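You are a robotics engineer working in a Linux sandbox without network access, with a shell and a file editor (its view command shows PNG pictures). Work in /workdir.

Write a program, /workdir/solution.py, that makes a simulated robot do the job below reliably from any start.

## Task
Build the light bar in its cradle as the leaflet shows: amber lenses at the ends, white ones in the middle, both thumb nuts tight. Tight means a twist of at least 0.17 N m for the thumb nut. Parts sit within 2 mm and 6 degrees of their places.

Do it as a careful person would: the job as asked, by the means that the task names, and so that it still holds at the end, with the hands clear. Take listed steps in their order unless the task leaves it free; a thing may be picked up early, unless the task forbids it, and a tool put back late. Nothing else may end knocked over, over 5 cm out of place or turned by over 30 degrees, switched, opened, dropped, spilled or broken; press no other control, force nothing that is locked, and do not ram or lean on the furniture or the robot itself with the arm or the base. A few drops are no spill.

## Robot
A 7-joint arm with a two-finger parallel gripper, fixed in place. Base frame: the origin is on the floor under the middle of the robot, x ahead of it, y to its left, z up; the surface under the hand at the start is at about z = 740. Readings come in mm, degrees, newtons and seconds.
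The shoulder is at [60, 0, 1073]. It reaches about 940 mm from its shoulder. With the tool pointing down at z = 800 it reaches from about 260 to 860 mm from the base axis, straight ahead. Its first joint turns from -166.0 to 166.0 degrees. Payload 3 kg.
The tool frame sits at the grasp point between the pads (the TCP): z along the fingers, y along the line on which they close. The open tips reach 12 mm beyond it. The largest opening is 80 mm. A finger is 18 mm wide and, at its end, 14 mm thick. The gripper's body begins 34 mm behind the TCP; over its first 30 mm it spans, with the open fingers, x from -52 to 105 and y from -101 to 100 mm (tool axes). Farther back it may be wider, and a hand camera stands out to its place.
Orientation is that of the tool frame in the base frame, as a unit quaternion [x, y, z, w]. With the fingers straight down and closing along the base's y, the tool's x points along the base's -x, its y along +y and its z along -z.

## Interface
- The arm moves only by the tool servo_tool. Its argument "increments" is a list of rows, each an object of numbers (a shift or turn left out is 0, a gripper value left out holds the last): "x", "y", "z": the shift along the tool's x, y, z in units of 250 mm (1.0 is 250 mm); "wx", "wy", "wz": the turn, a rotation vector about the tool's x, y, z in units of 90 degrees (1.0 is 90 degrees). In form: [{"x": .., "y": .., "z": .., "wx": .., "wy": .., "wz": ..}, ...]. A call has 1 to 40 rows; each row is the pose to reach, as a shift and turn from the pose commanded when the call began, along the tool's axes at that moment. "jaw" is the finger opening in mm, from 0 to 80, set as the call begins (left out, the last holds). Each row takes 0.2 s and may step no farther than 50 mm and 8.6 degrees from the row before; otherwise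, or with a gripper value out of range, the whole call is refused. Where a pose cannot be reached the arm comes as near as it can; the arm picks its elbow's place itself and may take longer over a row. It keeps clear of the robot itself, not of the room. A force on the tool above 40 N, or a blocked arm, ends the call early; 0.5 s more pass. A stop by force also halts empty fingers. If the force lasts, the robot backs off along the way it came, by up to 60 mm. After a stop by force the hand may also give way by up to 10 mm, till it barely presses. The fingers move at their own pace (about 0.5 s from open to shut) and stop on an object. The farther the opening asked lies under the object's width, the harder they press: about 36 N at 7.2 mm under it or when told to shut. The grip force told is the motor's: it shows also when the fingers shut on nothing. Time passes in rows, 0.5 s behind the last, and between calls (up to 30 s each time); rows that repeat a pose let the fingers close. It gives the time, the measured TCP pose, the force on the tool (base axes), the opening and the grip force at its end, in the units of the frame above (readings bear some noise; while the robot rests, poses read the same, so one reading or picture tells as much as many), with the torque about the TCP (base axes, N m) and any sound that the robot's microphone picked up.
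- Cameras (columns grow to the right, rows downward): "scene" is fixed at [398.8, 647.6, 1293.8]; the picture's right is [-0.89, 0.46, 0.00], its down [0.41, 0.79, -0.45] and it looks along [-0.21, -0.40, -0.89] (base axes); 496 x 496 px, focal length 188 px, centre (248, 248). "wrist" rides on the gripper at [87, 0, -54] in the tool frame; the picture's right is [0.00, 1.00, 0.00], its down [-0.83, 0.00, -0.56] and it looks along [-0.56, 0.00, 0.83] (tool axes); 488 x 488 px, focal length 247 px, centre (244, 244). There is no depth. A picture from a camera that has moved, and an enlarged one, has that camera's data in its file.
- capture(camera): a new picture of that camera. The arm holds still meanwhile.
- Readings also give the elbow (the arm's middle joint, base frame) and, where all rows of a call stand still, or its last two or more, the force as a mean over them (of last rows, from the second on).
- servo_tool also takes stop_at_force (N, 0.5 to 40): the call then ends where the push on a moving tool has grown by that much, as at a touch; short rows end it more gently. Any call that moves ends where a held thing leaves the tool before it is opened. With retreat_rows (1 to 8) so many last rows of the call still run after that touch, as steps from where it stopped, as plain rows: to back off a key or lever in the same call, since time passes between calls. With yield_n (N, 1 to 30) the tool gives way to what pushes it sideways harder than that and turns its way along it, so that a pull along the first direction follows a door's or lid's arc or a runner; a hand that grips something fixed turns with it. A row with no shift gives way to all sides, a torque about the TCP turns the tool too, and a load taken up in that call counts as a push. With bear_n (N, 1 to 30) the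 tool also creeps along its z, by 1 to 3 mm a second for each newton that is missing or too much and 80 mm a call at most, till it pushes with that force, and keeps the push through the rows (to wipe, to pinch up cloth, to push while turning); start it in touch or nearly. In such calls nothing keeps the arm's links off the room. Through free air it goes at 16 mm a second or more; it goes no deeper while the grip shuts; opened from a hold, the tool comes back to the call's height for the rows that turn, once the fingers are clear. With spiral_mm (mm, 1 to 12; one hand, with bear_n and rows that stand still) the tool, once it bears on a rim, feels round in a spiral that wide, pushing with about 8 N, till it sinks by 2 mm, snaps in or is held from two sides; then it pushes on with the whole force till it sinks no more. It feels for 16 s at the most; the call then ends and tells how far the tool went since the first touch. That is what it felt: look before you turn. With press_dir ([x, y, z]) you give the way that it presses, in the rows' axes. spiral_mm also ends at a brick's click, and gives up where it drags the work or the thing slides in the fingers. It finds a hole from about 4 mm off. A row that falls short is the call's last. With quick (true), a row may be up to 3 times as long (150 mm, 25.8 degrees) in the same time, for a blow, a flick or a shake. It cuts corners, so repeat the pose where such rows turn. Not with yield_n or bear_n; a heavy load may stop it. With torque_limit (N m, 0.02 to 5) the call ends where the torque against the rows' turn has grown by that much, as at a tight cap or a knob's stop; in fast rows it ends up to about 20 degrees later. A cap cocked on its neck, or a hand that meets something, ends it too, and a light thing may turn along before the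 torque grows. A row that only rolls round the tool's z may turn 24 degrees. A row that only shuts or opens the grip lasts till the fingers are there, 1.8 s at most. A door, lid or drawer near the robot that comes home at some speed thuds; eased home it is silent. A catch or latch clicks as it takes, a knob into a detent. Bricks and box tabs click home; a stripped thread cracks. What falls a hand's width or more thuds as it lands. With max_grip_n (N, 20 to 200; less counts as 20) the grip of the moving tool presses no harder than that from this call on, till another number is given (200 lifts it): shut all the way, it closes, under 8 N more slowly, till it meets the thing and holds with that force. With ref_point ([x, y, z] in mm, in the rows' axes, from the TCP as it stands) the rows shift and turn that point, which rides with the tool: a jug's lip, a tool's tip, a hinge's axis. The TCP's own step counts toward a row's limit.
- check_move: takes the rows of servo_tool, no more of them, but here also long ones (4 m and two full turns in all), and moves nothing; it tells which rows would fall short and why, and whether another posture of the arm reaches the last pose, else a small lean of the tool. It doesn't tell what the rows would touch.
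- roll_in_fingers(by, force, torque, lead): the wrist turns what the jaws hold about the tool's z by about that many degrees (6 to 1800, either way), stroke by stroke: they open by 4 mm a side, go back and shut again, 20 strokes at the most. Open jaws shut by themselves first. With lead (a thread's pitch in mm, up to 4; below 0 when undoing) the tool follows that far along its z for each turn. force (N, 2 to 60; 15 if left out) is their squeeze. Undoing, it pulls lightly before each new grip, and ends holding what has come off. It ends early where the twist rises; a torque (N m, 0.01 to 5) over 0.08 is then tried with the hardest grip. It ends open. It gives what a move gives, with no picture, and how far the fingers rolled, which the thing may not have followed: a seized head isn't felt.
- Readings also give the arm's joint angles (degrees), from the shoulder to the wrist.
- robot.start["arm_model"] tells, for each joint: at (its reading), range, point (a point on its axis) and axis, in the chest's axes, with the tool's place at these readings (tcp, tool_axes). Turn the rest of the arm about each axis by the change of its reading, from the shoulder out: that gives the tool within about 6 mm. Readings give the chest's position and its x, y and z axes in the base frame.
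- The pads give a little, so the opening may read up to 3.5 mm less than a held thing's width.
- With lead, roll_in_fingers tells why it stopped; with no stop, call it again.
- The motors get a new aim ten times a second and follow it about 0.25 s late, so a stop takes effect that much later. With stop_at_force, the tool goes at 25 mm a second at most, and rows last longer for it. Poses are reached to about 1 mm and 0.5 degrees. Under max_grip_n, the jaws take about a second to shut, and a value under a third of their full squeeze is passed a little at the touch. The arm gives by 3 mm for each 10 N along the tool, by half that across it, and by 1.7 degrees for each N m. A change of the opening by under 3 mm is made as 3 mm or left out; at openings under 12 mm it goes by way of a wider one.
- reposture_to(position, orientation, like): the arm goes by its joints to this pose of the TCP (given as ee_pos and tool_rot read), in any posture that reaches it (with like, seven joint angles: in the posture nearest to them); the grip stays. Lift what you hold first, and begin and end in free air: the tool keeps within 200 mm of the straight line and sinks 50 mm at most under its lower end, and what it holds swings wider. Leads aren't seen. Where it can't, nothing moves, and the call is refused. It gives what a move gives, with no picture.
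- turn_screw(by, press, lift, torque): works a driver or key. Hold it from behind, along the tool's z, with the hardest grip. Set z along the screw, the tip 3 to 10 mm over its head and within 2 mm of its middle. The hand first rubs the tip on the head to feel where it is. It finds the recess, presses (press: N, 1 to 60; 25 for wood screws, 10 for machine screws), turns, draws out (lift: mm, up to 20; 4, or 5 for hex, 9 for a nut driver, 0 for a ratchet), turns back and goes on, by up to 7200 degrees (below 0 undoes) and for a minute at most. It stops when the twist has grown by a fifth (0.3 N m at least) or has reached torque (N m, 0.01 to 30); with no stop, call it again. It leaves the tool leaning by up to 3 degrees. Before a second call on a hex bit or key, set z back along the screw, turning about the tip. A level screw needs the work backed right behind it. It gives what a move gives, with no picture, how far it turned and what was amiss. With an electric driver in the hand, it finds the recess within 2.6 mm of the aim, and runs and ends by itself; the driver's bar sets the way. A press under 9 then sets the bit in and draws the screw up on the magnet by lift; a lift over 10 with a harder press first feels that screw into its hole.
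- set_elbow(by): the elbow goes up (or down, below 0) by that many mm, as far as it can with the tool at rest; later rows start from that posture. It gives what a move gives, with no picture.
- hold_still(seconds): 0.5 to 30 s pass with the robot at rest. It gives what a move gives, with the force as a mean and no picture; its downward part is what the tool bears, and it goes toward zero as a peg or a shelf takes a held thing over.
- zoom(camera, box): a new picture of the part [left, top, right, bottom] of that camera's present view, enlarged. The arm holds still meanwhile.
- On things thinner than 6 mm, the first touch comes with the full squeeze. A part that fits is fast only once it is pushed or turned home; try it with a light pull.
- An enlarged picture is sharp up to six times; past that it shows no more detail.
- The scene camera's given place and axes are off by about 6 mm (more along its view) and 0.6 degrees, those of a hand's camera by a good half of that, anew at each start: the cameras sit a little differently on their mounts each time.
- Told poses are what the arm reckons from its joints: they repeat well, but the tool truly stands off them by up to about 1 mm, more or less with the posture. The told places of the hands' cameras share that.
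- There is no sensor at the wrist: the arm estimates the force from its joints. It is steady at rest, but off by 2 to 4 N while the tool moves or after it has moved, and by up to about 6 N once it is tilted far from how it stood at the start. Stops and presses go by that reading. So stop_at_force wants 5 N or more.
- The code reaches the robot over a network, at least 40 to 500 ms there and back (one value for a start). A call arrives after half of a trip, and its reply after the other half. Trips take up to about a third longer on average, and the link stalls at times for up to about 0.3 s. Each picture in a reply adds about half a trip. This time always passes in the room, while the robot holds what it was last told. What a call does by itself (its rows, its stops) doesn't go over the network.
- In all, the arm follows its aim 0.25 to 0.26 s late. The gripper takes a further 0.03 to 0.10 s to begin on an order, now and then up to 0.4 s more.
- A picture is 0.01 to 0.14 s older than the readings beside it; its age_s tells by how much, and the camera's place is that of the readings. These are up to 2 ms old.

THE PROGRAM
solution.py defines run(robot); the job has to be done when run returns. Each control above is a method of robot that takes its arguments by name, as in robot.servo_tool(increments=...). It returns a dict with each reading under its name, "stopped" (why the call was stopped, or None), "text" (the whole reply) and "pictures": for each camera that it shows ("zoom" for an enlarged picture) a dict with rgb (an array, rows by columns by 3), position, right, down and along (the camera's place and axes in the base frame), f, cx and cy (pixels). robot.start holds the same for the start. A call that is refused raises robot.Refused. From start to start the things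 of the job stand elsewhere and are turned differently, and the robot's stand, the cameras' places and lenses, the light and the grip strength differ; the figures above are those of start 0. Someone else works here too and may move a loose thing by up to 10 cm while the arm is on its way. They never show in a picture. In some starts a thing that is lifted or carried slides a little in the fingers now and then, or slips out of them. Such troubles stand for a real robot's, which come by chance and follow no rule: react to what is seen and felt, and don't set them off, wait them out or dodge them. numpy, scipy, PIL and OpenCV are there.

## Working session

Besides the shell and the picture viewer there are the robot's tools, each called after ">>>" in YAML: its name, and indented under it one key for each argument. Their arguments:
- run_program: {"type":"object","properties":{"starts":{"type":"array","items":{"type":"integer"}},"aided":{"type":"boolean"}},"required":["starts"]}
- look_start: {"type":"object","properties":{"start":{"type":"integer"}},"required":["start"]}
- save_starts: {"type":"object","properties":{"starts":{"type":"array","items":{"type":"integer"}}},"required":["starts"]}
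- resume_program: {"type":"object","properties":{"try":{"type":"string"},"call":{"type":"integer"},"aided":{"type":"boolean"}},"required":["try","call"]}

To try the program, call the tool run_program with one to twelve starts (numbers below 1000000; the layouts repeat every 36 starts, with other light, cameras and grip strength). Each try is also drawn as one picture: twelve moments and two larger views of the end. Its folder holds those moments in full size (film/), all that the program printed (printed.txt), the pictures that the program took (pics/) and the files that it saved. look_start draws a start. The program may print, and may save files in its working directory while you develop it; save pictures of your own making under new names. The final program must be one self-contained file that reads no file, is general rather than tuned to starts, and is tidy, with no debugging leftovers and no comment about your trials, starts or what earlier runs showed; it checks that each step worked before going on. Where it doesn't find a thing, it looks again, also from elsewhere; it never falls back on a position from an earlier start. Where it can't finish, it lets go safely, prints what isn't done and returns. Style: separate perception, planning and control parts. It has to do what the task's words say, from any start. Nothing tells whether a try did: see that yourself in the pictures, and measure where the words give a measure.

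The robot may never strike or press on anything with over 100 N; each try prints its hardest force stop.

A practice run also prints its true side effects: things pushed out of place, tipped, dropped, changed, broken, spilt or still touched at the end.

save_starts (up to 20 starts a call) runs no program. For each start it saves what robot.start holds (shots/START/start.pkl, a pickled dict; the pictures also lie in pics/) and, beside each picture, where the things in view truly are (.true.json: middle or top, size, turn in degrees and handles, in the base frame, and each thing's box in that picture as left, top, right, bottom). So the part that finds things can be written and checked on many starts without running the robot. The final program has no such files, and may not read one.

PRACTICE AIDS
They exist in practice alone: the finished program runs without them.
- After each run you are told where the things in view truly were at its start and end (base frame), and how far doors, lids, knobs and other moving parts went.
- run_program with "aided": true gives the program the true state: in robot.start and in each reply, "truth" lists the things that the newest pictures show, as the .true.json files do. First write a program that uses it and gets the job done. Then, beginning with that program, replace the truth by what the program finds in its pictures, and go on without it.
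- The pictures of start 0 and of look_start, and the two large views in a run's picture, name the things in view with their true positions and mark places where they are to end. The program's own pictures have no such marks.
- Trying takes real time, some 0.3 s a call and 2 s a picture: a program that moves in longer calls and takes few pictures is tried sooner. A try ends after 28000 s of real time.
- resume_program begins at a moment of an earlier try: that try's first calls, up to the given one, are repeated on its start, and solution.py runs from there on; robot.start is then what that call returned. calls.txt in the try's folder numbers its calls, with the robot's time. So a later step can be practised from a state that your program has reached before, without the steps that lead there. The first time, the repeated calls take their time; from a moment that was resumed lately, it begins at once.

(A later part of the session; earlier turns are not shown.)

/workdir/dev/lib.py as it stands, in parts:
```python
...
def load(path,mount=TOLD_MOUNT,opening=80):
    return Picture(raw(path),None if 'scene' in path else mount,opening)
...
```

>>> run_program:
  starts: [20,24,25,26,27,28,29,30,31,32,33,34]
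  aided: true

```text
start 20: the program ran to its end; ended at 1185 s after 534 calls; force stops 0; side effects: none; picture: runs/028_start20/film.png
truly, at the start (base frame, mm): finned heat sink middle [330.0, 119.0, 776.0], turned -89.0 degrees; driver block middle [360.0, -214.0, 753.0], turned 93.0 degrees; square led module middle [404.0, 554.0, 747.0], turned -137.0 degrees; square reflector middle [326.0, 513.0, 748.0], turned -95.0 degrees; amber lens middle [518.0, -38.0, 746.0], turned 51.0 degrees; square led module middle [356.0, 337.0, 747.0], turned 9.0 degrees; square reflector middle [439.0, 456.0, 748.0], turned -48.0 degrees; white lens middle [310.0, -122.0, 746.0], turned 120.0 degrees; square led module middle [545.0, 415.0, 747.0], turned 60.0 degrees; square reflector middle [678.0, 459.0, 748.0], turned -12.0 degrees; white lens middle [460.0, -154.0, 746.0], turned -53.0 degrees; square led module middle [543.0, 512.0, 747.0], turned 103.0 degrees; square reflector middle [633.0, 579.0, 748.0], turned -4.0 degrees; amber lens middle [608.0, -57.0, 746.0], turned -73.0 degrees; window cover middle [637.0, 225.0, 759.0], turned 93.0 degrees; end block middle [577.0, -231.0, 758.0], turned 171.0 degrees
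truly, at the end (base frame, mm): finned heat sink middle [462.0, 201.0, 782.0], turned -90.0 degrees; amber lens middle [463.0, 104.0, 798.0], turned -90.0 degrees; white lens middle [463.0, 157.0, 798.0], turned 90.0 degrees; white lens middle [461.0, 246.0, 798.0], turned 0.0 degrees; amber lens middle [462.0, 299.0, 798.0], turned 90.0 degrees; window cover middle [462.0, 202.0, 790.0], turned 90.0 degrees; end block middle [462.0, 338.0, 788.0], turned -90.0 degrees; thumb nut middle [462.0, 64.0, 820.0], turned 87.0 degrees; thumb nut middle [462.0, 338.0, 820.0], turned -130.0 degrees; leaflet middle [808.0, 190.0, 873.0], turned -84.0 degrees
reflector at -45 mm: the part slipped out of the fingers
white lens at +45 mm: the part slipped out of the fingers
amber lens at +97 mm: the part slipped out of the fingers
window cover: the part slipped out of the fingers
The light bar is built and both thumb nuts are tight.

start 24: the program ran to its end; ended at 1209 s after 532 calls; force stops 0; side effects: none; picture: runs/028_start24/film.png
truly, at the start (base frame, mm): finned heat sink middle [419.0, 148.0, 776.0], turned -83.0 degrees; driver block middle [404.0, -65.0, 753.0], turned -179.0 degrees; square led module middle [461.0, 358.0, 747.0], turned -63.0 degrees; square reflector middle [406.0, 451.0, 748.0], turned 57.0 degrees; amber lens middle [431.0, -289.0, 746.0], turned 161.0 degrees; square led module middle [539.0, 384.0, 747.0], turned 45.0 degrees; square reflector middle [689.0, 405.0, 748.0], turned 101.0 degrees; white lens middle [402.0, -160.0, 746.0], turned -133.0 degrees; square led module middle [553.0, 575.0, 747.0], turned 166.0 degrees; square reflector middle [509.0, 509.0, 748.0], turned -165.0 degrees; white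 lens middle [559.0, -242.0, 746.0], turned -13.0 degrees; square led module middle [665.0, 474.0, 747.0], turned 22.0 degrees; square reflector middle [430.0, 575.0, 748.0], turned 36.0 degrees; amber lens middle [827.0, -115.0, 746.0], turned 107.0 degrees; window cover middle [680.0, 186.0, 759.0], turned -97.0 degrees; end block middle [491.0, -187.0, 758.0], turned 143.0 degrees
truly, at the end (base frame, mm): finned heat sink middle [562.0, 150.0, 782.0], turned -90.0 degrees; driver block middle [562.0, 150.0, 783.0], turned -90.0 degrees; square led module middle [562.0, 248.0, 777.0], turned 90.0 degrees; square reflector middle [406.0, 451.0, 748.0], turned 57.0 degrees; amber lens middle [431.0, -289.0, 746.0], turned 161.0 degrees; square led module middle [442.0, 24.0, 747.0], turned -180.0 degrees; square reflector middle [689.0, 405.0, 748.0], turned 101.0 degrees; white lens middle [402.0, -160.0, 746.0], turned -133.0 degrees; square led module middle [562.0, 195.0, 777.0], turned 90.0 degrees; square reflector middle [509.0, 509.0, 748.0], turned -165.0 degrees; square led module middle [399.0, 97.0, 747.0], turned 135.0 degrees; square reflector middle [430.0, 575.0, 748.0], turned 36.0 degrees; amber lens middle [827.0, -115.0, 746.0], turned 107.0 degrees; window cover middle [680.0, 186.0, 759.0], turned -97.0 degrees; end block middle [510.0, -99.0, 758.0], turned 77.0 degrees
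heat sink: the part slipped out of the fingers
driver block: the part slipped out of the fingers
driver block: the part slipped out of the fingers
LED module at -97 mm: the part slipped out of the fingers
LED module at +45 mm: the part slipped out of the fingers
LED module at +45 mm: the part slipped out of the fingers
LED module at +45 mm: the part slipped out of the fingers
LED module at +45 mm: the part slipped out of the fingers
Stopped: the LED module at +45 mm could not be fitted. Not done: LED module at +45 mm, LED module at +97 mm, reflector at -97 mm, reflector at -45 mm, reflector at +45 mm, reflector at +97 mm, amber lens at -97 mm, white lens at -45 mm, white lens at +45 mm, amber lens at +97 mm, end block at -137 mm, end block at +137 mm, window cover, thumb nut at -137 mm, thumb nut at +137 mm.

start 25: the program ran to its end; ended at 1371 s after 562 calls; force stops 0; side effects: none; picture: runs/028_start25/film.png
truly, at the start (base frame, mm): finned heat sink middle [341.0, 63.0, 776.0], turned -99.0 degrees; driver block middle [413.0, -143.0, 753.0], turned -168.0 degrees; square led module middle [276.0, 260.0, 747.0], turned 169.0 degrees; square reflector middle [387.0, 494.0, 748.0], turned -165.0 degrees; amber lens middle [449.0, -266.0, 746.0], turned -53.0 degrees; square led module middle [678.0, 373.0, 747.0], turned 162.0 degrees; square reflector middle [334.0, 407.0, 748.0], turned -159.0 degrees; white lens middle [301.0, -192.0, 746.0], turned -43.0 degrees; square led module middle [455.0, 337.0, 747.0], turned 33.0 degrees; square reflector middle [594.0, 473.0, 748.0], turned -159.0 degrees; white lens middle [583.0, -319.0, 746.0], turned -91.0 degrees; square led module middle [587.0, 363.0, 747.0], turned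 173.0 degrees; square reflector middle [338.0, 329.0, 748.0], turned -90.0 degrees; amber lens middle [521.0, -142.0, 746.0], turned -98.0 degrees; window cover middle [571.0, 174.0, 759.0], turned -91.0 degrees; end block middle [730.0, -173.0, 758.0], turned -156.0 degrees
truly, at the end (base frame, mm): finned heat sink middle [462.0, 100.0, 782.0], turned -90.0 degrees; amber lens middle [462.0, 3.0, 798.0], turned 0.0 degrees; white lens middle [462.0, 145.0, 798.0], turned 0.0 degrees; white lens middle [463.0, 55.0, 798.0], turned 180.0 degrees; amber lens middle [463.0, 197.0, 798.0], turned 0.0 degrees; window cover middle [463.0, 100.0, 790.0], turned 90.0 degrees; end block middle [463.0, 237.0, 788.0], turned -90.0 degrees; thumb nut middle [462.0, -37.0, 820.0], turned -126.0 degrees; thumb nut middle [462.0, 237.0, 820.0], turned 46.0 degrees; leaflet middle [751.0, 93.0, 873.0], turned -89.0 degrees
LED module at -45 mm: the part slipped out of the fingers
reflector at +97 mm: the part slipped out of the fingers
amber lens at -97 mm: the part slipped out of the fingers
end block at -137 mm: the part slipped out of the fingers
end block at -137 mm: the part slipped out of the fingers
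thumb nut at +137 mm: the part slipped out of the fingers
The light bar is built and both thumb nuts are tight.

start 26: the program ran to its end; ended at 1245 s after 576 calls; force stops 0; side effects: none; picture: runs/028_start26/film.png
truly, at the start (base frame, mm): finned heat sink middle [245.0, 348.0, 776.0], turned -44.0 degrees; driver block middle [303.0, 192.0, 753.0], turned 38.0 degrees; square led module middle [-32.0, 624.0, 747.0], turned 1.0 degrees; square reflector middle [-33.0, 525.0, 748.0], turned 157.0 degrees; amber lens middle [618.0, 234.0, 746.0], turned -56.0 degrees; square led module middle [317.0, 761.0, 747.0], turned 110.0 degrees; square reflector middle [26.0, 754.0, 748.0], turned -26.0 degrees; white lens middle [450.0, 120.0, 746.0], turned -29.0 degrees; square led module middle [89.0, 585.0, 747.0], turned -22.0 degrees; square reflector middle [90.0, 490.0, 748.0], turned 57.0 degrees; white lens middle [578.0, 144.0, 746.0], turned 114.0 degrees; square led module middle [136.0, 776.0, 747.0], turned 20.0 degrees; square reflector middle [186.0, 727.0, 748.0], turned 129.0 degrees; amber lens middle [665.0, 305.0, 746.0], turned 45.0 degrees; window cover middle [390.0, 499.0, 759.0], turned 146.0 degrees; end block middle [662.0, 76.0, 758.0], turned -180.0 degrees
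truly, at the end (base frame, mm): finned heat sink middle [327.0, 398.0, 782.0], turned -45.0 degrees; amber lens middle [259.0, 466.0, 798.0], turned 135.0 degrees; white lens middle [359.0, 366.0, 798.0], turned -135.0 degrees; white lens middle [295.0, 430.0, 798.0], turned -135.0 degrees; amber lens middle [395.0, 329.0, 798.0], turned -45.0 degrees; window cover middle [327.0, 398.0, 790.0], turned -45.0 degrees; thumb nut middle [230.0, 494.0, 820.0], turned 81.0 degrees; thumb nut middle [424.0, 301.0, 820.0], turned -83.0 degrees; leaflet middle [602.0, 576.0, 873.0], turned -45.0 degrees
reflector at +45 mm: the part slipped out of the fingers
reflector at +97 mm: the part slipped out of the fingers
white lens at -45 mm: the part slipped out of the fingers
white lens at +45 mm: the part slipped out of the fingers
end block at -137 mm: the part slipped out of the fingers
end block at +137 mm: the part slipped out of the fingers
thumb nut at +137 mm: the part slipped out of the fingers
The light bar is built and both thumb nuts are tight.

start 27: the program ran to its end; ended at 1400 s after 608 calls; force stops 0; side effects: none; picture: runs/028_start27/film.png
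truly, at the start (base frame, mm): finned heat sink middle [299.0, -159.0, 776.0], turned -141.0 degrees; driver block middle [117.0, -602.0, 753.0], turned 143.0 degrees; square led module middle [447.0, 4.0, 747.0], turned -171.0 degrees; square reflector middle [513.0, 97.0, 748.0], turned 117.0 degrees; amber lens middle [99.0, -401.0, 746.0], turned 41.0 degrees; square led module middle [595.0, -231.0, 747.0], turned 125.0 degrees; square reflector middle [616.0, -101.0, 748.0], turned -57.0 degrees; white lens middle [48.0, -472.0, 746.0], turned 141.0 degrees; square led module middle [553.0, -43.0, 747.0], turned 7.0 degrees; square reflector middle [648.0, -45.0, 748.0], turned 47.0 degrees; white lens middle [307.0, -545.0, 746.0], turned -140.0 degrees; square led module middle [724.0, -17.0, 747.0], turned 1.0 degrees; square reflector middle [667.0, -167.0, 748.0], turned 49.0 degrees; amber lens middle [190.0, -629.0, 746.0], turned 11.0 degrees; window cover middle [439.0, -347.0, 759.0], turned -139.0 degrees; end block middle [257.0, -312.0, 758.0], turned -29.0 degrees
truly, at the end (base frame, mm): finned heat sink middle [398.0, -256.0, 782.0], turned 45.0 degrees; amber lens middle [329.0, -324.0, 798.0], turned 46.0 degrees; white lens middle [365.0, -287.0, 798.0], turned 45.0 degrees; window cover middle [398.0, -256.0, 790.0], turned 45.0 degrees; end block middle [301.0, -352.0, 788.0], turned -135.0 degrees; thumb nut middle [300.0, -352.0, 820.0], turned 69.0 degrees; leaflet middle [590.0, -452.0, 873.0], turned -138.0 degrees
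driver block: the arm was stopped while carrying
reflector at +97 mm: the part slipped out of the fingers
white lens at -45 mm: the part slipped out of the fingers
thumb nut at -137 mm: the part slipped out of the fingers
thumb nut at -137 mm: the part slipped out of the fingers
thumb nut at -137 mm: the thread does not take, so the nut has to be turned over
thumb nut at +137 mm: the part slipped out of the fingers
thumb nut at +137 mm: the part slipped out of the fingers
The light bar is built and both thumb nuts are tight.

start 28: the program ran to its end; ended at 1011 s after 429 calls; force stops 0; side effects: none; picture: runs/028_start28/film.png
truly, at the start (base frame, mm): finned heat sink middle [343.0, 37.0, 776.0], turned -78.0 degrees; driver block middle [359.0, -196.0, 753.0], turned -21.0 degrees; square led module middle [575.0, 267.0, 747.0], turned 35.0 degrees; square reflector middle [303.0, 379.0, 748.0], turned 121.0 degrees; amber lens middle [407.0, -316.0, 746.0], turned 180.0 degrees; square led module middle [397.0, 498.0, 747.0], turned 85.0 degrees; square reflector middle [321.0, 235.0, 748.0], turned -168.0 degrees; white lens middle [281.0, -244.0, 746.0], turned 177.0 degrees; square led module middle [653.0, 378.0, 747.0], turned 63.0 degrees; square reflector middle [572.0, 454.0, 748.0], turned -59.0 degrees; white lens middle [431.0, -188.0, 746.0], turned 75.0 degrees; square led module middle [390.0, 405.0, 747.0], turned -117.0 degrees; square reflector middle [491.0, 293.0, 748.0], turned -134.0 degrees; amber lens middle [703.0, -224.0, 746.0], turned -121.0 degrees; window cover middle [572.0, 52.0, 759.0], turned -85.0 degrees; end block middle [337.0, -369.0, 758.0], turned -85.0 degrees
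truly, at the end (base frame, mm): finned heat sink middle [462.0, 50.0, 782.0], turned -90.0 degrees; amber lens middle [462.0, -46.0, 798.0], turned -179.0 degrees; white lens middle [463.0, 95.0, 798.0], turned -90.0 degrees; white lens middle [463.0, 6.0, 798.0], turned -90.0 degrees; amber lens middle [463.0, 148.0, 798.0], turned 90.0 degrees; window cover middle [461.0, 51.0, 790.0], turned 90.0 degrees; end block middle [462.0, 187.0, 788.0], turned -90.0 degrees; thumb nut middle [462.0, 187.0, 820.0], turned -18.0 degrees; thumb nut middle [462.0, -87.0, 820.0], turned -87.0 degrees; leaflet middle [799.0, 115.0, 873.0], turned -86.0 degrees
amber lens at +97 mm: the part slipped out of the fingers
end block at -137 mm: the part slipped out of the fingers
end block at -137 mm: the part slipped out of the fingers
window cover: the part slipped out of the fingers
The light bar is built and both thumb nuts are tight.

start 29: the program ran to its end; ended at 880 s after 381 calls; force stops 0; side effects: none; picture: runs/028_start29/film.png
truly, at the start (base frame, mm): finned heat sink middle [188.0, 366.0, 776.0], turned -53.0 degrees; driver block middle [394.0, 186.0, 753.0], turned 36.0 degrees; square led module middle [215.0, 720.0, 747.0], turned -114.0 degrees; square reflector middle [-91.0, 595.0, 748.0], turned -38.0 degrees; amber lens middle [529.0, 175.0, 746.0], turned 157.0 degrees; square led module middle [6.0, 518.0, 747.0], turned 87.0 degrees; square reflector middle [-19.0, 656.0, 748.0], turned 133.0 degrees; white lens middle [429.0, 126.0, 746.0], turned -36.0 degrees; square led module middle [114.0, 661.0, 747.0], turned -140.0 degrees; square reflector middle [-79.0, 694.0, 748.0], turned -125.0 degrees; white lens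 middle [607.0, 347.0, 746.0], turned 130.0 degrees; square led module middle [190.0, 801.0, 747.0], turned 66.0 degrees; square reflector middle [39.0, 808.0, 748.0], turned -16.0 degrees; amber lens middle [552.0, 281.0, 746.0], turned 98.0 degrees; window cover middle [341.0, 553.0, 759.0], turned -46.0 degrees; end block middle [520.0, 351.0, 758.0], turned 114.0 degrees
truly, at the end (base frame, mm): finned heat sink middle [256.0, 468.0, 782.0], turned 135.0 degrees; amber lens middle [325.0, 399.0, 798.0], turned 135.0 degrees; white lens middle [224.0, 501.0, 798.0], turned 46.0 degrees; white lens middle [289.0, 436.0, 798.0], turned -45.0 degrees; amber lens middle [188.0, 537.0, 798.0], turned -44.0 degrees; window cover middle [257.0, 468.0, 790.0], turned 135.0 degrees; thumb nut middle [159.0, 565.0, 820.0], turned 92.0 degrees; thumb nut middle [353.0, 371.0, 820.0], turned 176.0 degrees; leaflet middle [505.0, 704.0, 873.0], turned -43.0 degrees
driver block: the part slipped out of the fingers
end block at +137 mm: the part slipped out of the fingers
thumb nut at +137 mm: the part slipped out of the fingers
The light bar is built and both thumb nuts are tight.

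start 30: the program ran to its end; ended at 1288 s after 626 calls; force stops 0; side effects: none; picture: runs/028_start30/film.png
truly, at the start (base frame, mm): finned heat sink middle [318.0, 278.0, 776.0], turned -37.0 degrees; driver block middle [545.0, 282.0, 753.0], turned 138.0 degrees; square led module middle [126.0, 537.0, 747.0], turned 129.0 degrees; square reflector middle [263.0, 703.0, 748.0], turned 29.0 degrees; amber lens middle [628.0, 139.0, 746.0], turned 146.0 degrees; square led module middle [197.0, 652.0, 747.0], turned -76.0 degrees; square reflector middle [52.0, 799.0, 748.0], turned -53.0 degrees; white lens middle [496.0, 62.0, 746.0], turned -40.0 degrees; square led module middle [4.0, 586.0, 747.0], turned -8.0 degrees; square reflector middle [160.0, 403.0, 748.0], turned -33.0 degrees; white lens middle [697.0, 316.0, 746.0], turned -20.0 degrees; square led module middle [115.0, 624.0, 747.0], turned 124.0 degrees; square reflector middle [333.0, 818.0, 748.0], turned 31.0 degrees; amber lens middle [738.0, 229.0, 746.0], turned 144.0 degrees; window cover middle [392.0, 538.0, 759.0], turned -46.0 degrees; end block middle [582.0, 85.0, 758.0], turned -96.0 degrees
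truly, at the end (base frame, mm): finned heat sink middle [362.0, 433.0, 782.0], turned -45.0 degrees; amber lens middle [430.0, 364.0, 798.0], turned 45.0 degrees; white lens middle [393.0, 401.0, 798.0], turned -135.0 degrees; white lens middle [330.0, 466.0, 798.0], turned 45.0 degrees; amber lens middle [293.0, 503.0, 798.0], turned -45.0 degrees; window cover middle [363.0, 433.0, 790.0], turned 135.0 degrees; thumb nut middle [459.0, 336.0, 820.0], turned -43.0 degrees; thumb nut middle [265.0, 530.0, 820.0], turned -42.0 degrees; leaflet middle [592.0, 633.0, 873.0], turned -35.0 degrees
heat sink: the part slipped out of the fingers
driver block: the part slipped out of the fingers
LED module at -97 mm: the part slipped out of the fingers
LED module at -97 mm: the part slipped out of the fingers
LED module at -97 mm: the part slipped out of the fingers
LED module at +97 mm: the part slipped out of the fingers
reflector at -45 mm: the part slipped out of the fingers
white lens at +45 mm: the part slipped out of the fingers
white lens at +45 mm: the part slipped out of the fingers
end block at +137 mm: the part slipped out of the fingers
thumb nut at -137 mm: the part slipped out of the fingers
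The light bar is built and both thumb nuts are tight.

start 31: the program ran to its end; ended at 1422 s after 613 calls; force stops 0; side effects: none; picture: runs/028_start31/film.png
truly, at the start (base frame, mm): finned heat sink middle [190.0, 319.0, 776.0], turned -41.0 degrees; driver block middle [491.0, 212.0, 753.0], turned 79.0 degrees; square led module middle [138.0, 625.0, 747.0], turned 28.0 degrees; square reflector middle [-12.0, 559.0, 748.0], turned -102.0 degrees; amber lens middle [492.0, 77.0, 746.0], turned 124.0 degrees; square led module middle [324.0, 657.0, 747.0], turned -124.0 degrees; square reflector middle [69.0, 707.0, 748.0], turned 25.0 degrees; white lens middle [567.0, -11.0, 746.0], turned -65.0 degrees; square led module middle [72.0, 473.0, 747.0], turned 56.0 degrees; square reflector middle [150.0, 739.0, 748.0], turned -77.0 degrees; white lens middle [693.0, 153.0, 746.0], turned -73.0 degrees; square led module middle [204.0, 822.0, 747.0], turned 94.0 degrees; square reflector middle [321.0, 781.0, 748.0], turned 171.0 degrees; amber lens middle [561.0, 150.0, 746.0], turned -163.0 degrees; window cover middle [443.0, 468.0, 759.0], turned 119.0 degrees; end block middle [705.0, 292.0, 758.0], turned -103.0 degrees
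truly, at the end (base frame, mm): finned heat sink middle [327.0, 398.0, 782.0], turned -45.0 degrees; amber lens middle [258.0, 466.0, 798.0], turned -45.0 degrees; white lens middle [357.0, 366.0, 798.0], turned -135.0 degrees; white lens middle [295.0, 430.0, 798.0], turned -46.0 degrees; amber lens middle [395.0, 328.0, 798.0], turned -135.0 degrees; window cover middle [326.0, 399.0, 790.0], turned -45.0 degrees; thumb nut middle [230.0, 495.0, 820.0], turned 53.0 degrees; thumb nut middle [423.0, 301.0, 820.0], turned -8.0 degrees; leaflet middle [583.0, 598.0, 873.0], turned -46.0 degrees
LED module at -45 mm: the part slipped out of the fingers
LED module at +45 mm: the part slipped out of the fingers
LED module at +97 mm: the part slipped out of the fingers
amber lens at -97 mm: the part slipped out of the fingers
end block at +137 mm: the part slipped out of the fingers
The light bar is built and both thumb nuts are tight.

start 32: the program ran to its end; ended at 1379 s after 630 calls; force stops 0; side effects: none; picture: runs/028_start32/film.png
truly, at the start (base frame, mm): finned heat sink middle [414.0, 19.0, 776.0], turned -94.0 degrees; driver block middle [532.0, -383.0, 753.0], turned -88.0 degrees; square led module middle [535.0, 442.0, 747.0], turned -73.0 degrees; square reflector middle [392.0, 509.0, 748.0], turned 160.0 degrees; amber lens middle [489.0, -234.0, 746.0], turned -89.0 degrees; square led module middle [571.0, 267.0, 747.0], turned 4.0 degrees; square reflector middle [615.0, 402.0, 748.0], turned 148.0 degrees; white lens middle [410.0, -259.0, 746.0], turned -95.0 degrees; square led module middle [462.0, 223.0, 747.0], turned 171.0 degrees; square reflector middle [485.0, 329.0, 748.0], turned 122.0 degrees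; white lens middle [675.0, -208.0, 746.0], turned 86.0 degrees; square led module middle [646.0, 292.0, 747.0], turned 58.0 degrees; square reflector middle [718.0, 389.0, 748.0], turned -157.0 degrees; amber lens middle [792.0, -261.0, 746.0], turned 100.0 degrees; window cover middle [681.0, 49.0, 759.0], turned -89.0 degrees; end block middle [584.0, -212.0, 758.0], turned 176.0 degrees
truly, at the end (base frame, mm): finned heat sink middle [562.0, 50.0, 782.0], turned -90.0 degrees; white lens middle [563.0, 4.0, 798.0], turned -90.0 degrees; amber lens middle [561.0, -48.0, 798.0], turned 91.0 degrees; window cover middle [563.0, 50.0, 790.0], turned 90.0 degrees; end block middle [563.0, -87.0, 788.0], turned 90.0 degrees; thumb nut middle [562.0, -87.0, 820.0], turned 178.0 degrees; leaflet middle [834.0, 56.0, 873.0], turned -90.0 degrees
LED module at -97 mm: the part slipped out of the fingers
white lens at -45 mm: the part slipped out of the fingers
white lens at -45 mm: the part slipped out of the fingers
white lens at -45 mm: the fingers did not close on the part
white lens at +45 mm: the part slipped out of the fingers
amber lens at +97 mm: the part slipped out of the fingers
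end block at +137 mm: the part slipped out of the fingers
thumb nut at +137 mm: the part slipped out of the fingers
thumb nut at +137 mm: the part slipped out of the fingers
The light bar is built and both thumb nuts are tight.

start 33: the program ran to its end; ended at 707 s after 321 calls; force stops 0; side effects: none; picture: runs/028_start33/film.png
truly, at the start (base frame, mm): finned heat sink middle [153.0, -283.0, 776.0], turned -137.0 degrees; driver block middle [228.0, -638.0, 753.0], turned -41.0 degrees; square led module middle [468.0, 54.0, 747.0], turned -114.0 degrees; square reflector middle [454.0, -53.0, 748.0], turned -138.0 degrees; amber lens middle [121.0, -441.0, 746.0], turned -39.0 degrees; square led module middle [328.0, -119.0, 747.0], turned 180.0 degrees; square reflector middle [694.0, -134.0, 748.0], turned 111.0 degrees; white lens middle [-41.0, -475.0, 746.0], turned -167.0 degrees; square led module middle [577.0, -206.0, 747.0], turned -36.0 degrees; square reflector middle [669.0, -8.0, 748.0], turned 107.0 degrees; white lens middle [49.0, -464.0, 746.0], turned 28.0 degrees; square led module middle [666.0, -241.0, 747.0], turned -140.0 degrees; square reflector middle [366.0, -52.0, 748.0], turned -54.0 degrees; amber lens middle [219.0, -538.0, 746.0], turned 53.0 degrees; window cover middle [455.0, -379.0, 759.0], turned -139.0 degrees; end block middle [289.0, -518.0, 758.0], turned -94.0 degrees
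truly, at the end (base frame, mm): finned heat sink middle [362.0, -291.0, 782.0], turned -135.0 degrees; amber lens middle [292.0, -360.0, 798.0], turned -45.0 degrees; white lens middle [393.0, -259.0, 798.0], turned -135.0 degrees; white lens middle [330.0, -323.0, 798.0], turned -135.0 degrees; amber lens middle [431.0, -222.0, 798.0], turned -135.0 degrees; window cover middle [362.0, -291.0, 790.0], turned 45.0 degrees; end block middle [265.0, -388.0, 788.0], turned -135.0 degrees; thumb nut middle [265.0, -388.0, 820.0], turned -150.0 degrees; thumb nut middle [459.0, -194.0, 820.0], turned -14.0 degrees; leaflet middle [609.0, -525.0, 873.0], turned -135.0 degrees
amber lens at -97 mm: the part slipped out of the fingers
The light bar is built and both thumb nuts are tight.

start 34: the program ran to its end; ended at 1065 s after 513 calls; force stops 0; side effects: none; picture: runs/028_start34/film.png
truly, at the start (base frame, mm): finned heat sink middle [336.0, 151.0, 776.0], turned 77.0 degrees; driver block middle [405.0, -344.0, 753.0], turned -151.0 degrees; square led module middle [292.0, 372.0, 747.0], turned -156.0 degrees; square reflector middle [406.0, 377.0, 748.0], turned 156.0 degrees; amber lens middle [397.0, -256.0, 746.0], turned -28.0 degrees; square led module middle [636.0, 344.0, 747.0], turned 17.0 degrees; square reflector middle [513.0, 328.0, 748.0], turned 39.0 degrees; white lens middle [282.0, -316.0, 746.0], turned 116.0 degrees; square led module middle [770.0, 381.0, 747.0], turned -81.0 degrees; square reflector middle [551.0, 448.0, 748.0], turned 169.0 degrees; white lens middle [535.0, -196.0, 746.0], turned 115.0 degrees; square led module middle [563.0, 240.0, 747.0], turned 52.0 degrees; square reflector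 middle [660.0, 497.0, 748.0], turned -32.0 degrees; amber lens middle [774.0, -205.0, 746.0], turned 83.0 degrees; window cover middle [642.0, 107.0, 759.0], turned 88.0 degrees; end block middle [418.0, -160.0, 758.0], turned -143.0 degrees
truly, at the end (base frame, mm): finned heat sink middle [462.0, 100.0, 782.0], turned -90.0 degrees; amber lens middle [462.0, 198.0, 798.0], turned -180.0 degrees; white lens middle [463.0, 55.0, 798.0], turned -180.0 degrees; white lens middle [461.0, 145.0, 798.0], turned -179.0 degrees; amber lens middle [463.0, 3.0, 798.0], turned -90.0 degrees; window cover middle [463.0, 100.0, 790.0], turned -90.0 degrees; end block middle [462.0, 237.0, 788.0], turned -90.0 degrees; thumb nut middle [462.0, -37.0, 820.0], turned 143.0 degrees; thumb nut middle [462.0, 237.0, 820.0], turned -3.0 degrees; leaflet middle [797.0, 102.0, 873.0], turned -87.0 degrees
white lens at +45 mm: the part slipped out of the fingers
end block at -137 mm: the part slipped out of the fingers
end block at +137 mm: the part slipped out of the fingers
end block at +137 mm: the part slipped out of the fingers
thumb nut at +137 mm: the part slipped out of the fingers
The light bar is built and both thumb nuts are tight.
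```

```bash
cd /workdir; awk '/== LED module at \+45/{f=1} f' runs/028_start24/log.txt | grep -v 'stray\|bench' | cut -c1-170 | head -120; grep '!!' runs/028_start27/log.txt | cut -c1-420 | head -5
```

```text
[248 p84] == LED module at +45 mm t 544.4 real 876
[251 p85] look [-0.36 -0.64  0.65  0.01 -0.01  0.25] 0.97 46
[251 p85] grasp [538.86 383.59] 614 leans [ 0. -0.] 54 7 False
[253 p85]     shut [538.8, 383.9, 754.8] F [-0.8, -1.5, 1.0] w 39.3 31.1 
[259 p87] !! DROP LED module 38 {'([-44.0, -1.0, 30.0], 90.0, 0)', '([77.0, -71.0, -0.0], -162.0, 0)'}
[259 p87] !! trouble the part slipped out of the fingers
[261 p88] placed [-2.24 -2.46  7.21  0.85 -0.24 -0.13] 0.44 43
[261 p88] !! look again
[264 p89] placed [-5.16 -0.92 -2.79 -1.17 -0.6  -0.23] 0.34 40
[264 p89] !! look again
[268 p90] placed [-2.02  1.52  0.69  2.03 -3.97 -0.07] 0.35 51
[277 p95] look [-0.62 -0.8   0.47 -0.01  0.01  0.14] 0.95 46
[277 p95] grasp [664.64 474.41] 769 leans [0. 0.] 54 12 False
[279 p95]     shut [664.6, 474.5, 758.7] F [0.4, -0.1, 0.0] w 39.3 30.0 
[286 p97] !! DROP LED module 24 {'([-44.0, -1.0, 30.0], 90.0, 0)', '([43.0, 12.0, 31.0], -97.0, 174)'}
[286 p97] !! trouble the part slipped out of the fingers
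[288 p98] placed [-1.3  -0.4   4.06 -0.56  0.61 -0.49] 0.3 40
[288 p98] !! look again
[291 p99] placed [-1.63 -3.63  5.75 -0.94  0.81 -0.33] 0.29 46
[291 p99] !! look again
[295 p100] placed [-3.16 -0.47 -1.59  0.86 -0.05 -0.28] 0.26 42
[312 p107] !! seek [568.4 128.1] [575.69 107.71 779.78] 174
[316 p108] look [ 0.09 -0.26  0.32 -0.01  0.05 -0.04] 0.95 30
[316 p108] grasp [576.13 107.84] 527 leans [-1. -6.] 54 740 True
[318 p108]     shut [574.1, 92.7, 787.3] F [0.5, -0.8, 1.0] w 39.8 32.2 
[318 p108] !! park [402.81 100.35 754.73]
[320 p109] held [ 0.21 -0.15  0.51  0.12  0.12  0.02] 0.9 34
[325 p110] look [-1.07 -0.36 -0.7  -0.01  0.    0.22] 0.96 32
[325 p110] grasp [402.37  99.5 ] 357 leans [50.  0.] 54 442 True
[327 p110]     shut [402.8, 80.6, 757.2] F [1.6, -1.2, 0.8] w 39.6 33.2 
[327 p110] !! park [402.86  68.35 760.74]
[330 p111] held [ 0.69  0.33 -0.01 -0.85 -1.06  0.02] 0.8 28
[335 p112] look [-1.35 -1.16  0.86  0.22 -0.04 -2.58] 0.67 22
[335 p112] grasp [403.54  63.72] 349 leans [55. -3.] 54 87 True
[337 p112]     shut [402.6, 75.6, 774.2] F [-1.3, 1.3, 3.9] w 39.8 33.4 
[337 p112] !! park [402.84  75.34 740.73]
[339 p113] held [-0.29 -0.22  0.6   0.63 -1.82 -0.3 ] 0.77 38
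[344 p114] look [ 0.37  0.39  1.05 -0.01 -0.07  0.31] 0.97 46
[344 p114] grasp [399.16  71.36] 347 leans [-0. -0.] 54 7 False
[346 p114]     shut [399.4, 71.4, 754.7] F [0.6, -0.2, 1.2] w 39.3 31.3 
[352 p116] !! DROP LED module 21 {'([77.0, -71.0, -0.0], -162.0, 0)', '([74.0, -21.0, 31.0], -74.0, 175)'}
[352 p116] !! trouble the part slipped out of the fingers
[354 p117] placed [-1.98 -1.89  7.64 -0.32  0.46  0.07] 0.34 44
[354 p117] !! look again
[357 p118] placed [ 2.71 -0.59 -6.52 -2.2  -0.51 -0.62] 0.29 36
[357 p118] !! look again
[361 p119] placed [-1.88  1.61  1.98  1.97 -3.58 -0.02] 0.37 51
[378 p126] !! seek [546.  114.1] [542.18  78.27 779.88] 175
[382 p127] look [ 1.07 -0.14  1.31 -0.06  0.22 -0.13] 0.9 38
[382 p127] grasp [542.09  77.23] 488 leans [-20.   1.] 47 505 True
[384 p127]     shut [553.0, 80.5, 789.7] F [-0.9, -0.2, 1.6] w 39.3 30.5 
[384 p127] !! park [417.96  30.32 760.74]
[386 p128] held [-0.02  0.18  0.41 -0.18  0.49  0.13] 0.62 32
[391 p129] look [ 0.04 -0.57  1.6   0.08  0.02 -0.08] 0.93 46
[391 p129] grasp [413.94  33.89] 356 leans [-25.   0.] 54 96 True
[393 p129]     shut [418.1, 29.7, 781.7] F [0.0, -1.5, 0.8] w 39.4 31.4 
[393 p129] !! park [422.92  25.37 740.74]
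[395 p130] held [-0.1   0.1  -0.22  0.08 -0.1   0.05] 0.93 40
[400 p131] look [ 0.79  0.11  1.05 -0.    0.07  0.1 ] 0.96 46
[400 p131] grasp [419.3   28.05] 360 leans [-0.  0.] 54 7 False
[402 p131]     shut [419.6, 28.1, 755.2] F [-0.3, 0.0, 1.7] w 39.3 32.5 
[408 p133] !! DROP LED module 46 {'([38.0, -87.0, -0.0], 114.0, 180)', '([78.0, -70.0, -0.0], -164.0, 0)'}
[408 p133] !! trouble the part slipped out of the fingers
[426 p140] !! seek [473.05 122.41] [477.1  112.57 748.69] 180
[430 p141] look [ 0.03  0.52  0.35 -0.11 -0.03 -1.72] 0.79 50
[430 p141] grasp [492.87  73.48] 439 leans [30. -0.] 71 125 True
[432 p141]     shut [491.1, 74.5, 761.9] F [0.5, -0.5, 1.2] w 54.7 32.2 
[432 p141] !! park [442.92  25.4  740.74]
[434 p142] held [-0.59  0.3  -0.12  0.23  0.08 -0.05] 0.93 47
[439 p143] look [ 1.56 -1.88  0.74 -0.17  0.27 11.43] 0.9 43
[443 p144] look [-0.46 -0.1   0.06 -0.09  0.01  0.22] 0.95 38
[443 p144] grasp [474.78 112.8 ] 430 leans [-20.  -0.] 54 635 True
[445 p144]     shut [464.0, 110.3, 757.9] F [0.2, -0.2, 0.9] w 39.3 31.1 
[445 p144] !! park [402.78 118.35 760.72]
[447 p145] held [-0.1   0.37  0.53  0.25 -0.35  0.03] 0.77 32
[452 p146] look [ 1.61  9.15  2.25  0.8  -0.96 97.46] 0.43 29
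[452 p146] !! no approach True [402.51 105.08 760.   -90.    -0.46   0.46]
[469 p153] !! seek [405.18 138.43] [402.51 137.43 748.66] 180
[473 p154] look [ 0.85 -0.43  0.7  -0.    0.01  0.07] 0.94 32
[473 p154] grasp [401.65 137.  ] 368 leans [50.  0.] 54 442 True
[475 p154]     shut [382.9, 136.9, 757.7] F [0.5, -0.3, 1.5] w 39.6 31.7 
[475 p154] !! park [402.82  93.35 760.73]
[477 p155] held [-0.83  0.31 -0.07  1.14  1.39 -0.2 ] 0.78 28
[482 p156] look [-7.76 -0.79  1.97 -0.65  1.66  4.73] 0.6 41
[486 p157] look [-3.45 -1.68 10.39  3.47  2.37 90.31] 0.63 42
[490 p158] look [ -6.13  10.81   0.41  -0.27   0.64 114.09] 0.57 49
[494 p159] look [-5.33 -3.07  2.47  5.36 -9.59  9.02] 0.39 39
[494 p159] !! no approach True [393.49 102.59 739.1  -51.2   85.46  93.94]
[511 p166] !! seek [404.21 121.64] [402.92 120.42 748.99] 180
[515 p167] look [0.08 0.65 0.73 0.   0.   0.05] 0.96 32
[515 p167] grasp [402.25 120.31] 363 leans [50. -0.] 54 442 True
[517 p167]     shut [384.0, 119.9, 758.4] F [0.9, -0.9, 1.0] w 39.3 32.0 
[517 p167] !! park [402.82  93.35 760.73]
[519 p168] held [ 0.01 -0.74  0.43  0.12  0.16  0.13] 0.79 28
[524 p169] look [ 0.06  1.04  1.38  0.12  0.02 90.17] 0.82 38
[524 p169] grasp [402.3  88. ] 353 leans [55.  0.] 54 115 True
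[526 p169]     shut [401.8, 99.3, 765.9] F [-0.9, 0.7, 1.9] w 39.6 32.0 
[526 p169] !! park [402.81 100.34 740.73]
[528 p170] held [-0.23 -0.23 -0.31 -0.16  1.53 -0.32] 0.79 36
[532 p170] !! stop [17.45 -0.43 46.13 -0.08 -0.17  0.05] ['ee_pos: [398.7, 95.6, 910.7]', 'force: [-1.2, -1.5, 0.1]', 'torque: [0.18, -0.12, -0.04]', 'gripper_width: 57.6
[532 p170] == end real 2113
[52 p22] !! stop [ -4.56 -36.66  -0.27   0.39  -0.22 137.4 ] ['ee_pos: [121.9, -598.3, 809.3]', 'force: [0.5, -1.3, 0.1]', 'torque: [0.25, 0.13, 0.0]', 'gripper_width: 43.6', 'finger_force: 41.7', 'out of reach, approached as far as the arm can: row 6 (row 6: joint 7 at its end (1 is at the shoulder); short by 1.0 mm and 5.0 degrees)']
[53 p22] !! stop [-263.33   74.69   28.21   -0.34   -0.28   36.37] ['ee_pos: [264.1, -494.3, 812.0]', 'force: [0.3, -1.7, -0.8]', 'torque: [0.19, -0.1, 0.03]', 'gripper_width: 43.6', 'finger_force: 41.0', 'out of reach, approached as far as the arm can: row 8 (row 8: joint 7 at its end (1 is at the shoulder); short by 28.0 mm and 8.0 degrees)']
[53 p22] !! trouble the arm was stopped while carrying
[53 p22] !! park [ 227.63 -509.96  740.48]
[106 p40] !! park [ 740.47 -138.99  740.01]
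```

```bash
cd /workdir && grep -h '!! stop' runs/028_start*/log.txt | grep -v 'left the tool\|leaves the tool' | sed 's/.*finger_force[^,]*,//' | cut -c1-200 | sed 's/[0-9.]\+/N/g' | sort | uniq -c | sort -rn | head; grep -c '!! refused' runs/028_start*/log.txt | grep -v ':0'; grep '!! refused' runs/028_start*/log.txt | cut -c1-250 | head -5; grep -c '!! seek.*None' runs/028_start*/log.txt | tr '\n' ' '; grep '!! not in\|no approach' runs/028_start*/log.txt | cut -c1-150; python3 -c "
import pickle; print(pickle.load(open('shots/0/start.pkl','rb'))['arm_model']['range'])"
```

```text
      2  'out of reach, approached as far as the arm can: row N (row N: joint N at its end (N is at the shoulder); short by N mm and N degrees)']
      1  'out of reach, approached as far as the arm can: row N (row N: joint N, N at its end (N is at the shoulder); short by N mm and N degrees)']
runs/028_start20/log.txt:6 runs/028_start24/log.txt:0 runs/028_start25/log.txt:5 runs/028_start26/log.txt:2 runs/028_start27/log.txt:4 runs/028_start28/log.txt:4 runs/028_start29/log.txt:1 runs/028_start30/log.txt:0 runs/028_start31/log.txt:5 runs/028_start32/log.txt:0 runs/028_start33/log.txt:2 runs/028_start34/log.txt:3 runs/028_start20/log.txt:[190 p68] !! no approach True [321.32 256.41 740.46   0.01  -0.01  89.91]
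runs/028_start24/log.txt:[452 p146] !! no approach True [402.51 105.08 760.   -90.    -0.46   0.46]
runs/028_start24/log.txt:[494 p159] !! no approach True [393.49 102.59 739.1  -51.2   85.46  93.94]
runs/028_start25/log.txt:[42 p20] !! not in
runs/028_start26/log.txt:[80 p34] !! no approach True [ 135.4   776.27  740.01    0.02    0.04 -159.62]
runs/028_start26/log.txt:[469 p163] !! no approach True [502.76 201.6  740.     0.     0.    90.22]
runs/028_start27/log.txt:[335 p115] !! not in
runs/028_start27/log.txt:[339 p117] !! not in
runs/028_start27/log.txt:[343 p119] !! not in
runs/028_start27/log.txt:[347 p121] !! not in
runs/028_start28/log.txt:[91 p38] !! no approach True [ 653.45  378.88  740.1     0.06    0.01 -116.29]
runs/028_start29/log.txt:[90 p37] !! not in
runs/028_start30/log.txt:[432 p143] !! no approach True [ 348.5   248.99  761.   -100.9    41.7   100.9 ]
runs/028_start31/log.txt:[46 p22] !! not in
runs/028_start31/log.txt:[50 p24] !! not in
runs/028_start31/log.txt:[54 p26] !! not in
runs/028_start31/log.txt:[58 p28] !! not in
runs/028_start31/log.txt:[73 p32] !! not in
runs/028_start31/log.txt:[77 p34] !! not in
runs/028_start31/log.txt:[81 p36] !! not in
runs/028_start31/log.txt:[85 p38] !! not in
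runs/028_start31/log.txt:[100 p42] !! not in
runs/028_start31/log.txt:[104 p44] !! not in
runs/028_start31/log.txt:[108 p46] !! not in
runs/028_start31/log.txt:[112 p48] !! not in
runs/028_start31/log.txt:[132 p54] !! no approach True [489.   211.98 740.16   0.02   0.01  78.74]
runs/028_start32/log.txt:[198 p76] !! no approach True [ 676.29 -208.66  740.62   -0.1     0.02   86.49]
runs/028_start32/log.txt:[237 p91] !! no approach False [ 649.63   49.85  758.4    99.67    0.17 -148.64]
runs/028_start32/log.txt:[259 p99] !! no approach True [422.02  59.73 761.   -90.    -0.08   0.08]
runs/028_start32/log.txt:[297 p113] !! no approach True [425.4   99.51 750.45  72.79  65.84 -65.07]
runs/028_start32/log.txt:[314 p121] !! no approach False [ 649.63   49.85  758.4    99.67    0.17 -148.64]
runs/028_start32/log.txt:[332 p128] !! no approach True [ 649.63   49.85  758.4    99.67    0.17 -148.64]
[[-164.0, 164.0], [-99.0, 99.0], [-164.0, 164.0], [6.0, 174.0], [-164.0, 164.0], [-33.0, 179.0], [-209.0, 119.0]]
```

```bash
cd /workdir && sed -n '/^\[3[0-9] /,/^\[135 /p' runs/028_start31/log.txt | grep -v 'stray\|bench\|held' | cut -c1-150 | head -90; echo;  sed -n '/^\[32[5-9] /,/^\[36[5-9] /p' runs/028_start27/log.txt | grep -v 'stray\|bench\|held' | cut -c1-150 | head -50
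```

```text
[31 p17] fingers 0.8805716644993873
[32 p18] cradle 0.700835974543837 184
[36 p19] cradle 0.8151538911845587 139
[36 p19] mount [ 2.17  0.78 -5.99  0.01  0.45  0.17] [326.09 396.88 739.71  -0.01   0.06 -45.06] 1.547200261293151
[36 p19] leaflet [ 35.66 226.78   0.     0.     0.    -0.71] 29.647772
[36 p19] == heat sink t 43.0 real 155
[40 p20] look [-1.13 -0.03 -0.17 -0.   -0.08 -0.06] 0.91 137
[40 p20] grasp [189.36 317.93] 343 leans [ 0. -0.] 70 7 False
[42 p20]     shut [189.1, 318.1, 756.4] F [-0.9, -0.8, -1.3] w 55.9 21.3 
[45 p21]     in [326.0, 397.4, 765.6] F [0.4, -0.1, -7.5] w 55.9 21.1 stopped in row 10:
[46 p22] seated [ 0.35  0.23  3.15 -0.13  1.01 -0.06]
[46 p22] !! not in
[49 p23]     in [325.6, 397.8, 765.7] F [-0.4, -0.4, -7.4] w 55.9 21.1 stopped in row 19:
[50 p24] seated [-0.17  0.27  3.31 -0.04  1.07 -0.01]
[50 p24] !! not in
[53 p25]     in [325.8, 397.8, 765.7] F [-0.7, -0.6, -6.4] w 55.9 20.5 stopped in row 19:
[54 p26] seated [-0.01  0.38  3.28 -0.1   1.04 -0.03]
[54 p26] !! not in
[57 p27]     in [325.8, 397.4, 765.5] F [0.0, -4.4, -2.9] w 55.9 21.5 stopped in row 18:
[58 p28] seated [ 0.37  0.19  3.02  0.12  0.98 -0.  ]
[58 p28] !! not in
[58 p28] !! park [255.31 326.24 739.77]
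[66 p30] look [-0.06 -0.06  0.11  0.02  0.05 -0.04] 0.92 131
[66 p30] grasp [255.92 326.37] 380 leans [0. 0.] 70 7 False
[68 p30]     shut [255.6, 326.6, 755.9] F [-1.2, -1.5, -0.9] w 55.9 20.8 
[72 p31]     in [326.9, 396.5, 765.2] F [-0.8, -0.5, -6.2] w 55.9 21.2 stopped in row 10:
[73 p32] seated [ 0.11  0.21  3.33 -0.19  1.09 -0.04]
[73 p32] !! not in
[76 p33]     in [327.1, 396.6, 765.0] F [-1.7, 0.5, -7.3] w 55.9 21.2 stopped in row 19:
[77 p34] seated [ 0.17  0.46  3.19 -0.08  1.01 -0.03]
[77 p34] !! not in
[80 p35]     in [327.0, 396.7, 765.0] F [0.5, -1.6, -6.2] w 55.9 20.6 stopped in row 19:
[81 p36] seated [ 0.03  0.43  3.15 -0.16  0.97 -0.05]
[81 p36] !! not in
[84 p37]     in [327.0, 396.4, 764.2] F [1.5, -5.3, -5.0] w 55.9 21.0 stopped in row 19:
[85 p38] seated [ 0.49  0.27  2.9  -0.05  0.46 -0.03]
[85 p38] !! not in
[85 p38] !! park [255.31 326.24 739.77]
[93 p40] look [ 0.13 -0.09 -0.01  0.01  0.03  0.14] 0.93 131
[93 p40] grasp [255.24 327.53] 381 leans [0. 0.] 70 7 False
[95 p40]     shut [255.7, 327.5, 755.9] F [-0.4, -1.6, -1.2] w 55.9 21.1 
[99 p41]     in [326.5, 396.6, 764.9] F [0.5, -3.7, -6.1] w 55.9 21.2 stopped in row 10:
[100 p42] seated [ 0.47  0.02  2.8  -0.09  0.96 -0.05]
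[100 p42] !! not in
[103 p43]     in [326.3, 396.7, 765.4] F [0.7, -1.1, -5.1] w 55.9 20.5 stopped in row 19:
[104 p44] seated [ 0.19 -0.03  3.33 -0.07  1.06 -0.02]
[104 p44] !! not in
[107 p45]     in [326.3, 397.1, 765.7] F [-0.6, -3.1, -6.1] w 55.9 20.9 stopped in row 18:
[108 p46] seated [-0.07  0.27  3.66 -0.03  0.86 -0.12]
[108 p46] !! not in
[111 p47]     in [326.9, 396.9, 765.5] F [-2.3, -2.5, -5.6] w 55.9 20.9 stopped in row 19:
[112 p48] seated [ 0.6   0.56  3.42 -0.03  0.86 -0.  ]
[112 p48] !! not in
[112 p48] !! park [255.31 326.24 739.77]
[120 p50] look [ 0.31 -0.17  0.41  0.02  0.04 -0.02] 0.92 132
[120 p50] grasp [254.7  327.41] 381 leans [0. 0.] 70 7 False
[122 p50]     shut [254.8, 327.7, 756.3] F [-2.0, -1.8, -0.4] w 55.9 21.3 
[126 p51]     in [326.8, 396.5, 762.8] F [1.8, -0.8, -7.5] w 55.9 21.2 stopped in row 10:
[127 p52] seated [ 0.6   0.14  0.25 -0.2  -0.15 -0.02]
[129 p53] placed [-0.7   0.    0.1  -0.47  0.28 -0.03] 0.9 153
[129 p53] == driver block t 274.9 real 513
[132 p54] look [ 0.3   0.91 -0.39 -0.01 -0.02 -0.32] 0.09 55
[132 p54] !! no approach True [489.   211.98 740.16   0.02   0.01  78.74]
[141 p59] look [-0.88 -0.37 -0.15  0.02 -0.    0.03] 0.96 55
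[141 p59] grasp [528.52 278.31] 545 leans [10. -0.] 58 26 False
[143 p59]     shut [528.8, 269.6, 758.4] F [-1.9, 0.8, -0.5] w 43.8 20.4 
[145 p60] bar [-0.08  0.42  6.24 -0.   -0.   -0.01] 0.86 28
[146 p60]     in [332.4, 391.5, 788.6] F [-1.9, -1.2, 0.4] w 43.8 20.6 stopped in row 9: 
[147 p61] seated [-0.13  0.35  0.16 -0.03  0.07  0.05]
[149 p62] placed [-0.36  0.6   0.45  0.13  0.01  0.14] 0.96 55
[149 p62] == LED module at -97 mm t 321.3 real 576
[152 p63] look [ 0.53 -0.76  0.39  0.01  0.08  0.  ] 0.96 46
[152 p63] grasp [137.46 624.38] 629 leans [ 0. -0.] 54 7 False
[154 p63]     shut [137.2, 624.8, 754.0] F [0.4, -0.8, -1.0] w 39.4 20.2 
[156 p64] bar [-0.1   0.41  6.19 -0.   -0.01  0.  ] 0.85 41
[157 p64]     in [258.3, 466.1, 784.1] F [-1.9, -1.9, -2.3] w 39.4 20.1 stopped in row 9: 
[158 p65] seated [-0.01  0.53  0.26 -0.06 -0.06 -0.15]
[160 p66] placed [-0.28  0.08  0.39  0.07  0.08 -0.2 ] 0.93 46
[160 p66] == LED module at -45 mm t 343.8 real 608
[163 p67] look [-0.6   0.66  0.12  0.   -0.06 -0.04] 0.96 46
[163 p67] grasp [324.01 656.45] 707 leans [0. 0.] 54 7 False
[165 p67]     shut [323.7, 656.6, 754.1] F [-1.0, -1.2, -1.3] w 39.4 20.2 
[171 p69] !! DROP LED module 20 {'([-56.0, 24.0, 31.0], -32.0, 0)', '([-98.0, 1.0, 31.0], 135.0, 0)'}
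[171 p69] !! trouble the part slipped out of the fingers
[173 p70] placed [ 3.2   0.45  5.57 -3.84  0.56  1.07] 0.31 40
[173 p70] !! look again
[176 p71] placed [-5.3  -2.24 -9.94 -1.57 -1.39 -0.55] 0.27 36
[176 p71] !! look again
[180 p72] placed [ 1.76 -2.1  -4.12 -1.18 -0.99 -0.03] 0.26 40
[197 p79] !! seek [114.84 300.62] None

[326 p112] placed [ 0.04 -0.09  0.19 -0.1   0.08  0.49] 0.83 32
[326 p112] == end block at +137 mm t 815.2 real 1468
[329 p113] look [ 0.15  0.29  0.47  0.01 -0.24 -0.32] 0.68 47
[329 p113] grasp [ 257.05 -311.74] 369 leans [ 0. -0.] 62 23 False
[331 p113]     shut [256.9, -311.5, 776.8] F [1.7, -0.6, 0.2] w 47.2 37.8 
[333 p114] bar [-0.56  0.23  6.21 -0.    0.01 -0.02] 0.79 22
[334 p114]     in [300.8, -352.2, 806.8] F [0.9, -0.4, 0.8] w 47.2 38.1 stopped in row 11:
[335 p115] seated [ -0.41   1.02   2.97   3.67 -10.83   4.56]
[335 p115] !! not in
[337 p116] bar [-0.35  0.26  6.27 -0.    0.    0.  ] 0.8 20
[338 p116]     in [294.4, -361.7, 851.8] F [0.1, -0.3, 1.3] w 47.2 38.2 stopped in row 4: 
[339 p117] seated [ 0.67 -0.66 50.09 -0.2   6.35  0.13]
[339 p117] !! not in
[341 p118] bar [-0.11  0.4   6.29  0.    0.    0.02] 0.8 22
[342 p118]     in [301.2, -352.4, 806.6] F [0.1, 1.6, 8.6] w 47.2 38.6 
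[343 p119] seated [  3.21   1.5    1.06   2.21 -12.35   3.19]
[343 p119] !! not in
[345 p120] bar [-0.01  0.32  6.29  0.    0.   -0.01] 0.77 22
[346 p120]     in [297.8, -357.2, 840.9] F [1.5, -0.3, -1.0] w 47.2 38.0 stopped in row 16:
[347 p121] seated [ 0.88 -0.19 32.5   0.14  0.14  0.32]
[347 p121] !! not in
[347 p121] !! park [ 206.46 -418.03  740.44]
[354 p123] look [-2.64 -0.41  0.57  0.05  0.21 -2.26] 0.79 47
[358 p124] look [ 0.03 -0.07  0.03  0.01  0.11 -0.08] 0.79 47
[358 p124] grasp [ 208.88 -417.37] 443 leans [0. 0.] 62 7 False
[360 p124]     shut [209.0, -417.4, 766.1] F [0.0, 0.5, 0.7] w 47.5 40.3 
[362 p125] bar [-0.68  0.11  6.2   0.    0.01 -0.04] 0.63 22
[363 p125]     in [301.5, -351.9, 796.2] F [-0.1, 1.3, 3.0] w 47.5 39.6 stopped in row 11:
[364 p126] seated [-0.46  0.23  0.14  0.25 -0.36 -0.3 ]
[366 p127] placed [-0.14  0.    0.03  0.18 -0.3   0.53] 0.69 32
```

```bash
cd /workdir; for d in runs/02[0-8]_start*; do [ -f $d/log.txt ] && awk -v d=$d '/== heat sink/{f=1} /== driver/{f=0} f&&/seated/{s=$0} f&&/not in/{n++; if(n<3) print d,s}' $d/log.txt; done | cut -c1-110; echo; for d in runs/02[0-8]_start*; do [ -f $d/log.txt ] && awk '/== /{k=$4" "$5} /seated/{print k,"try"} /not in/{print k,"notin"}' $d/log.txt; done | sort | uniq -c
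```

```text
runs/023_start19 [36 p20] seated [-0.83  0.51  3.34 -0.23  1.03 -0.01]
runs/024_start44 [36 p20] seated [-0.57  0.55  5.36  0.57  0.37  0.1 ]
runs/027_start18 [75 p33] seated [ 0.07  0.11  2.95 -0.13  0.96 -0.09]
runs/027_start18 [79 p35] seated [-0.32  0.16  3.41  0.01  1.16 -0.15]
runs/028_start25 [42 p20] seated [-0.08 -0.31  6.02 -0.02  0.4  -0.14]
runs/028_start31 [46 p22] seated [ 0.35  0.23  3.15 -0.13  1.01 -0.06]
runs/028_start31 [50 p24] seated [-0.17  0.27  3.31 -0.04  1.07 -0.01]

     49 LED module notin
    276 LED module try
    100 amber lens try
     58 driver block try
      7 end block notin
     88 end block try
     26 heat sink notin
     81 heat sink try
    210 reflector at try
      3 thumb nut notin
     82 thumb nut try
    104 white lens try
     43 window cover try
```

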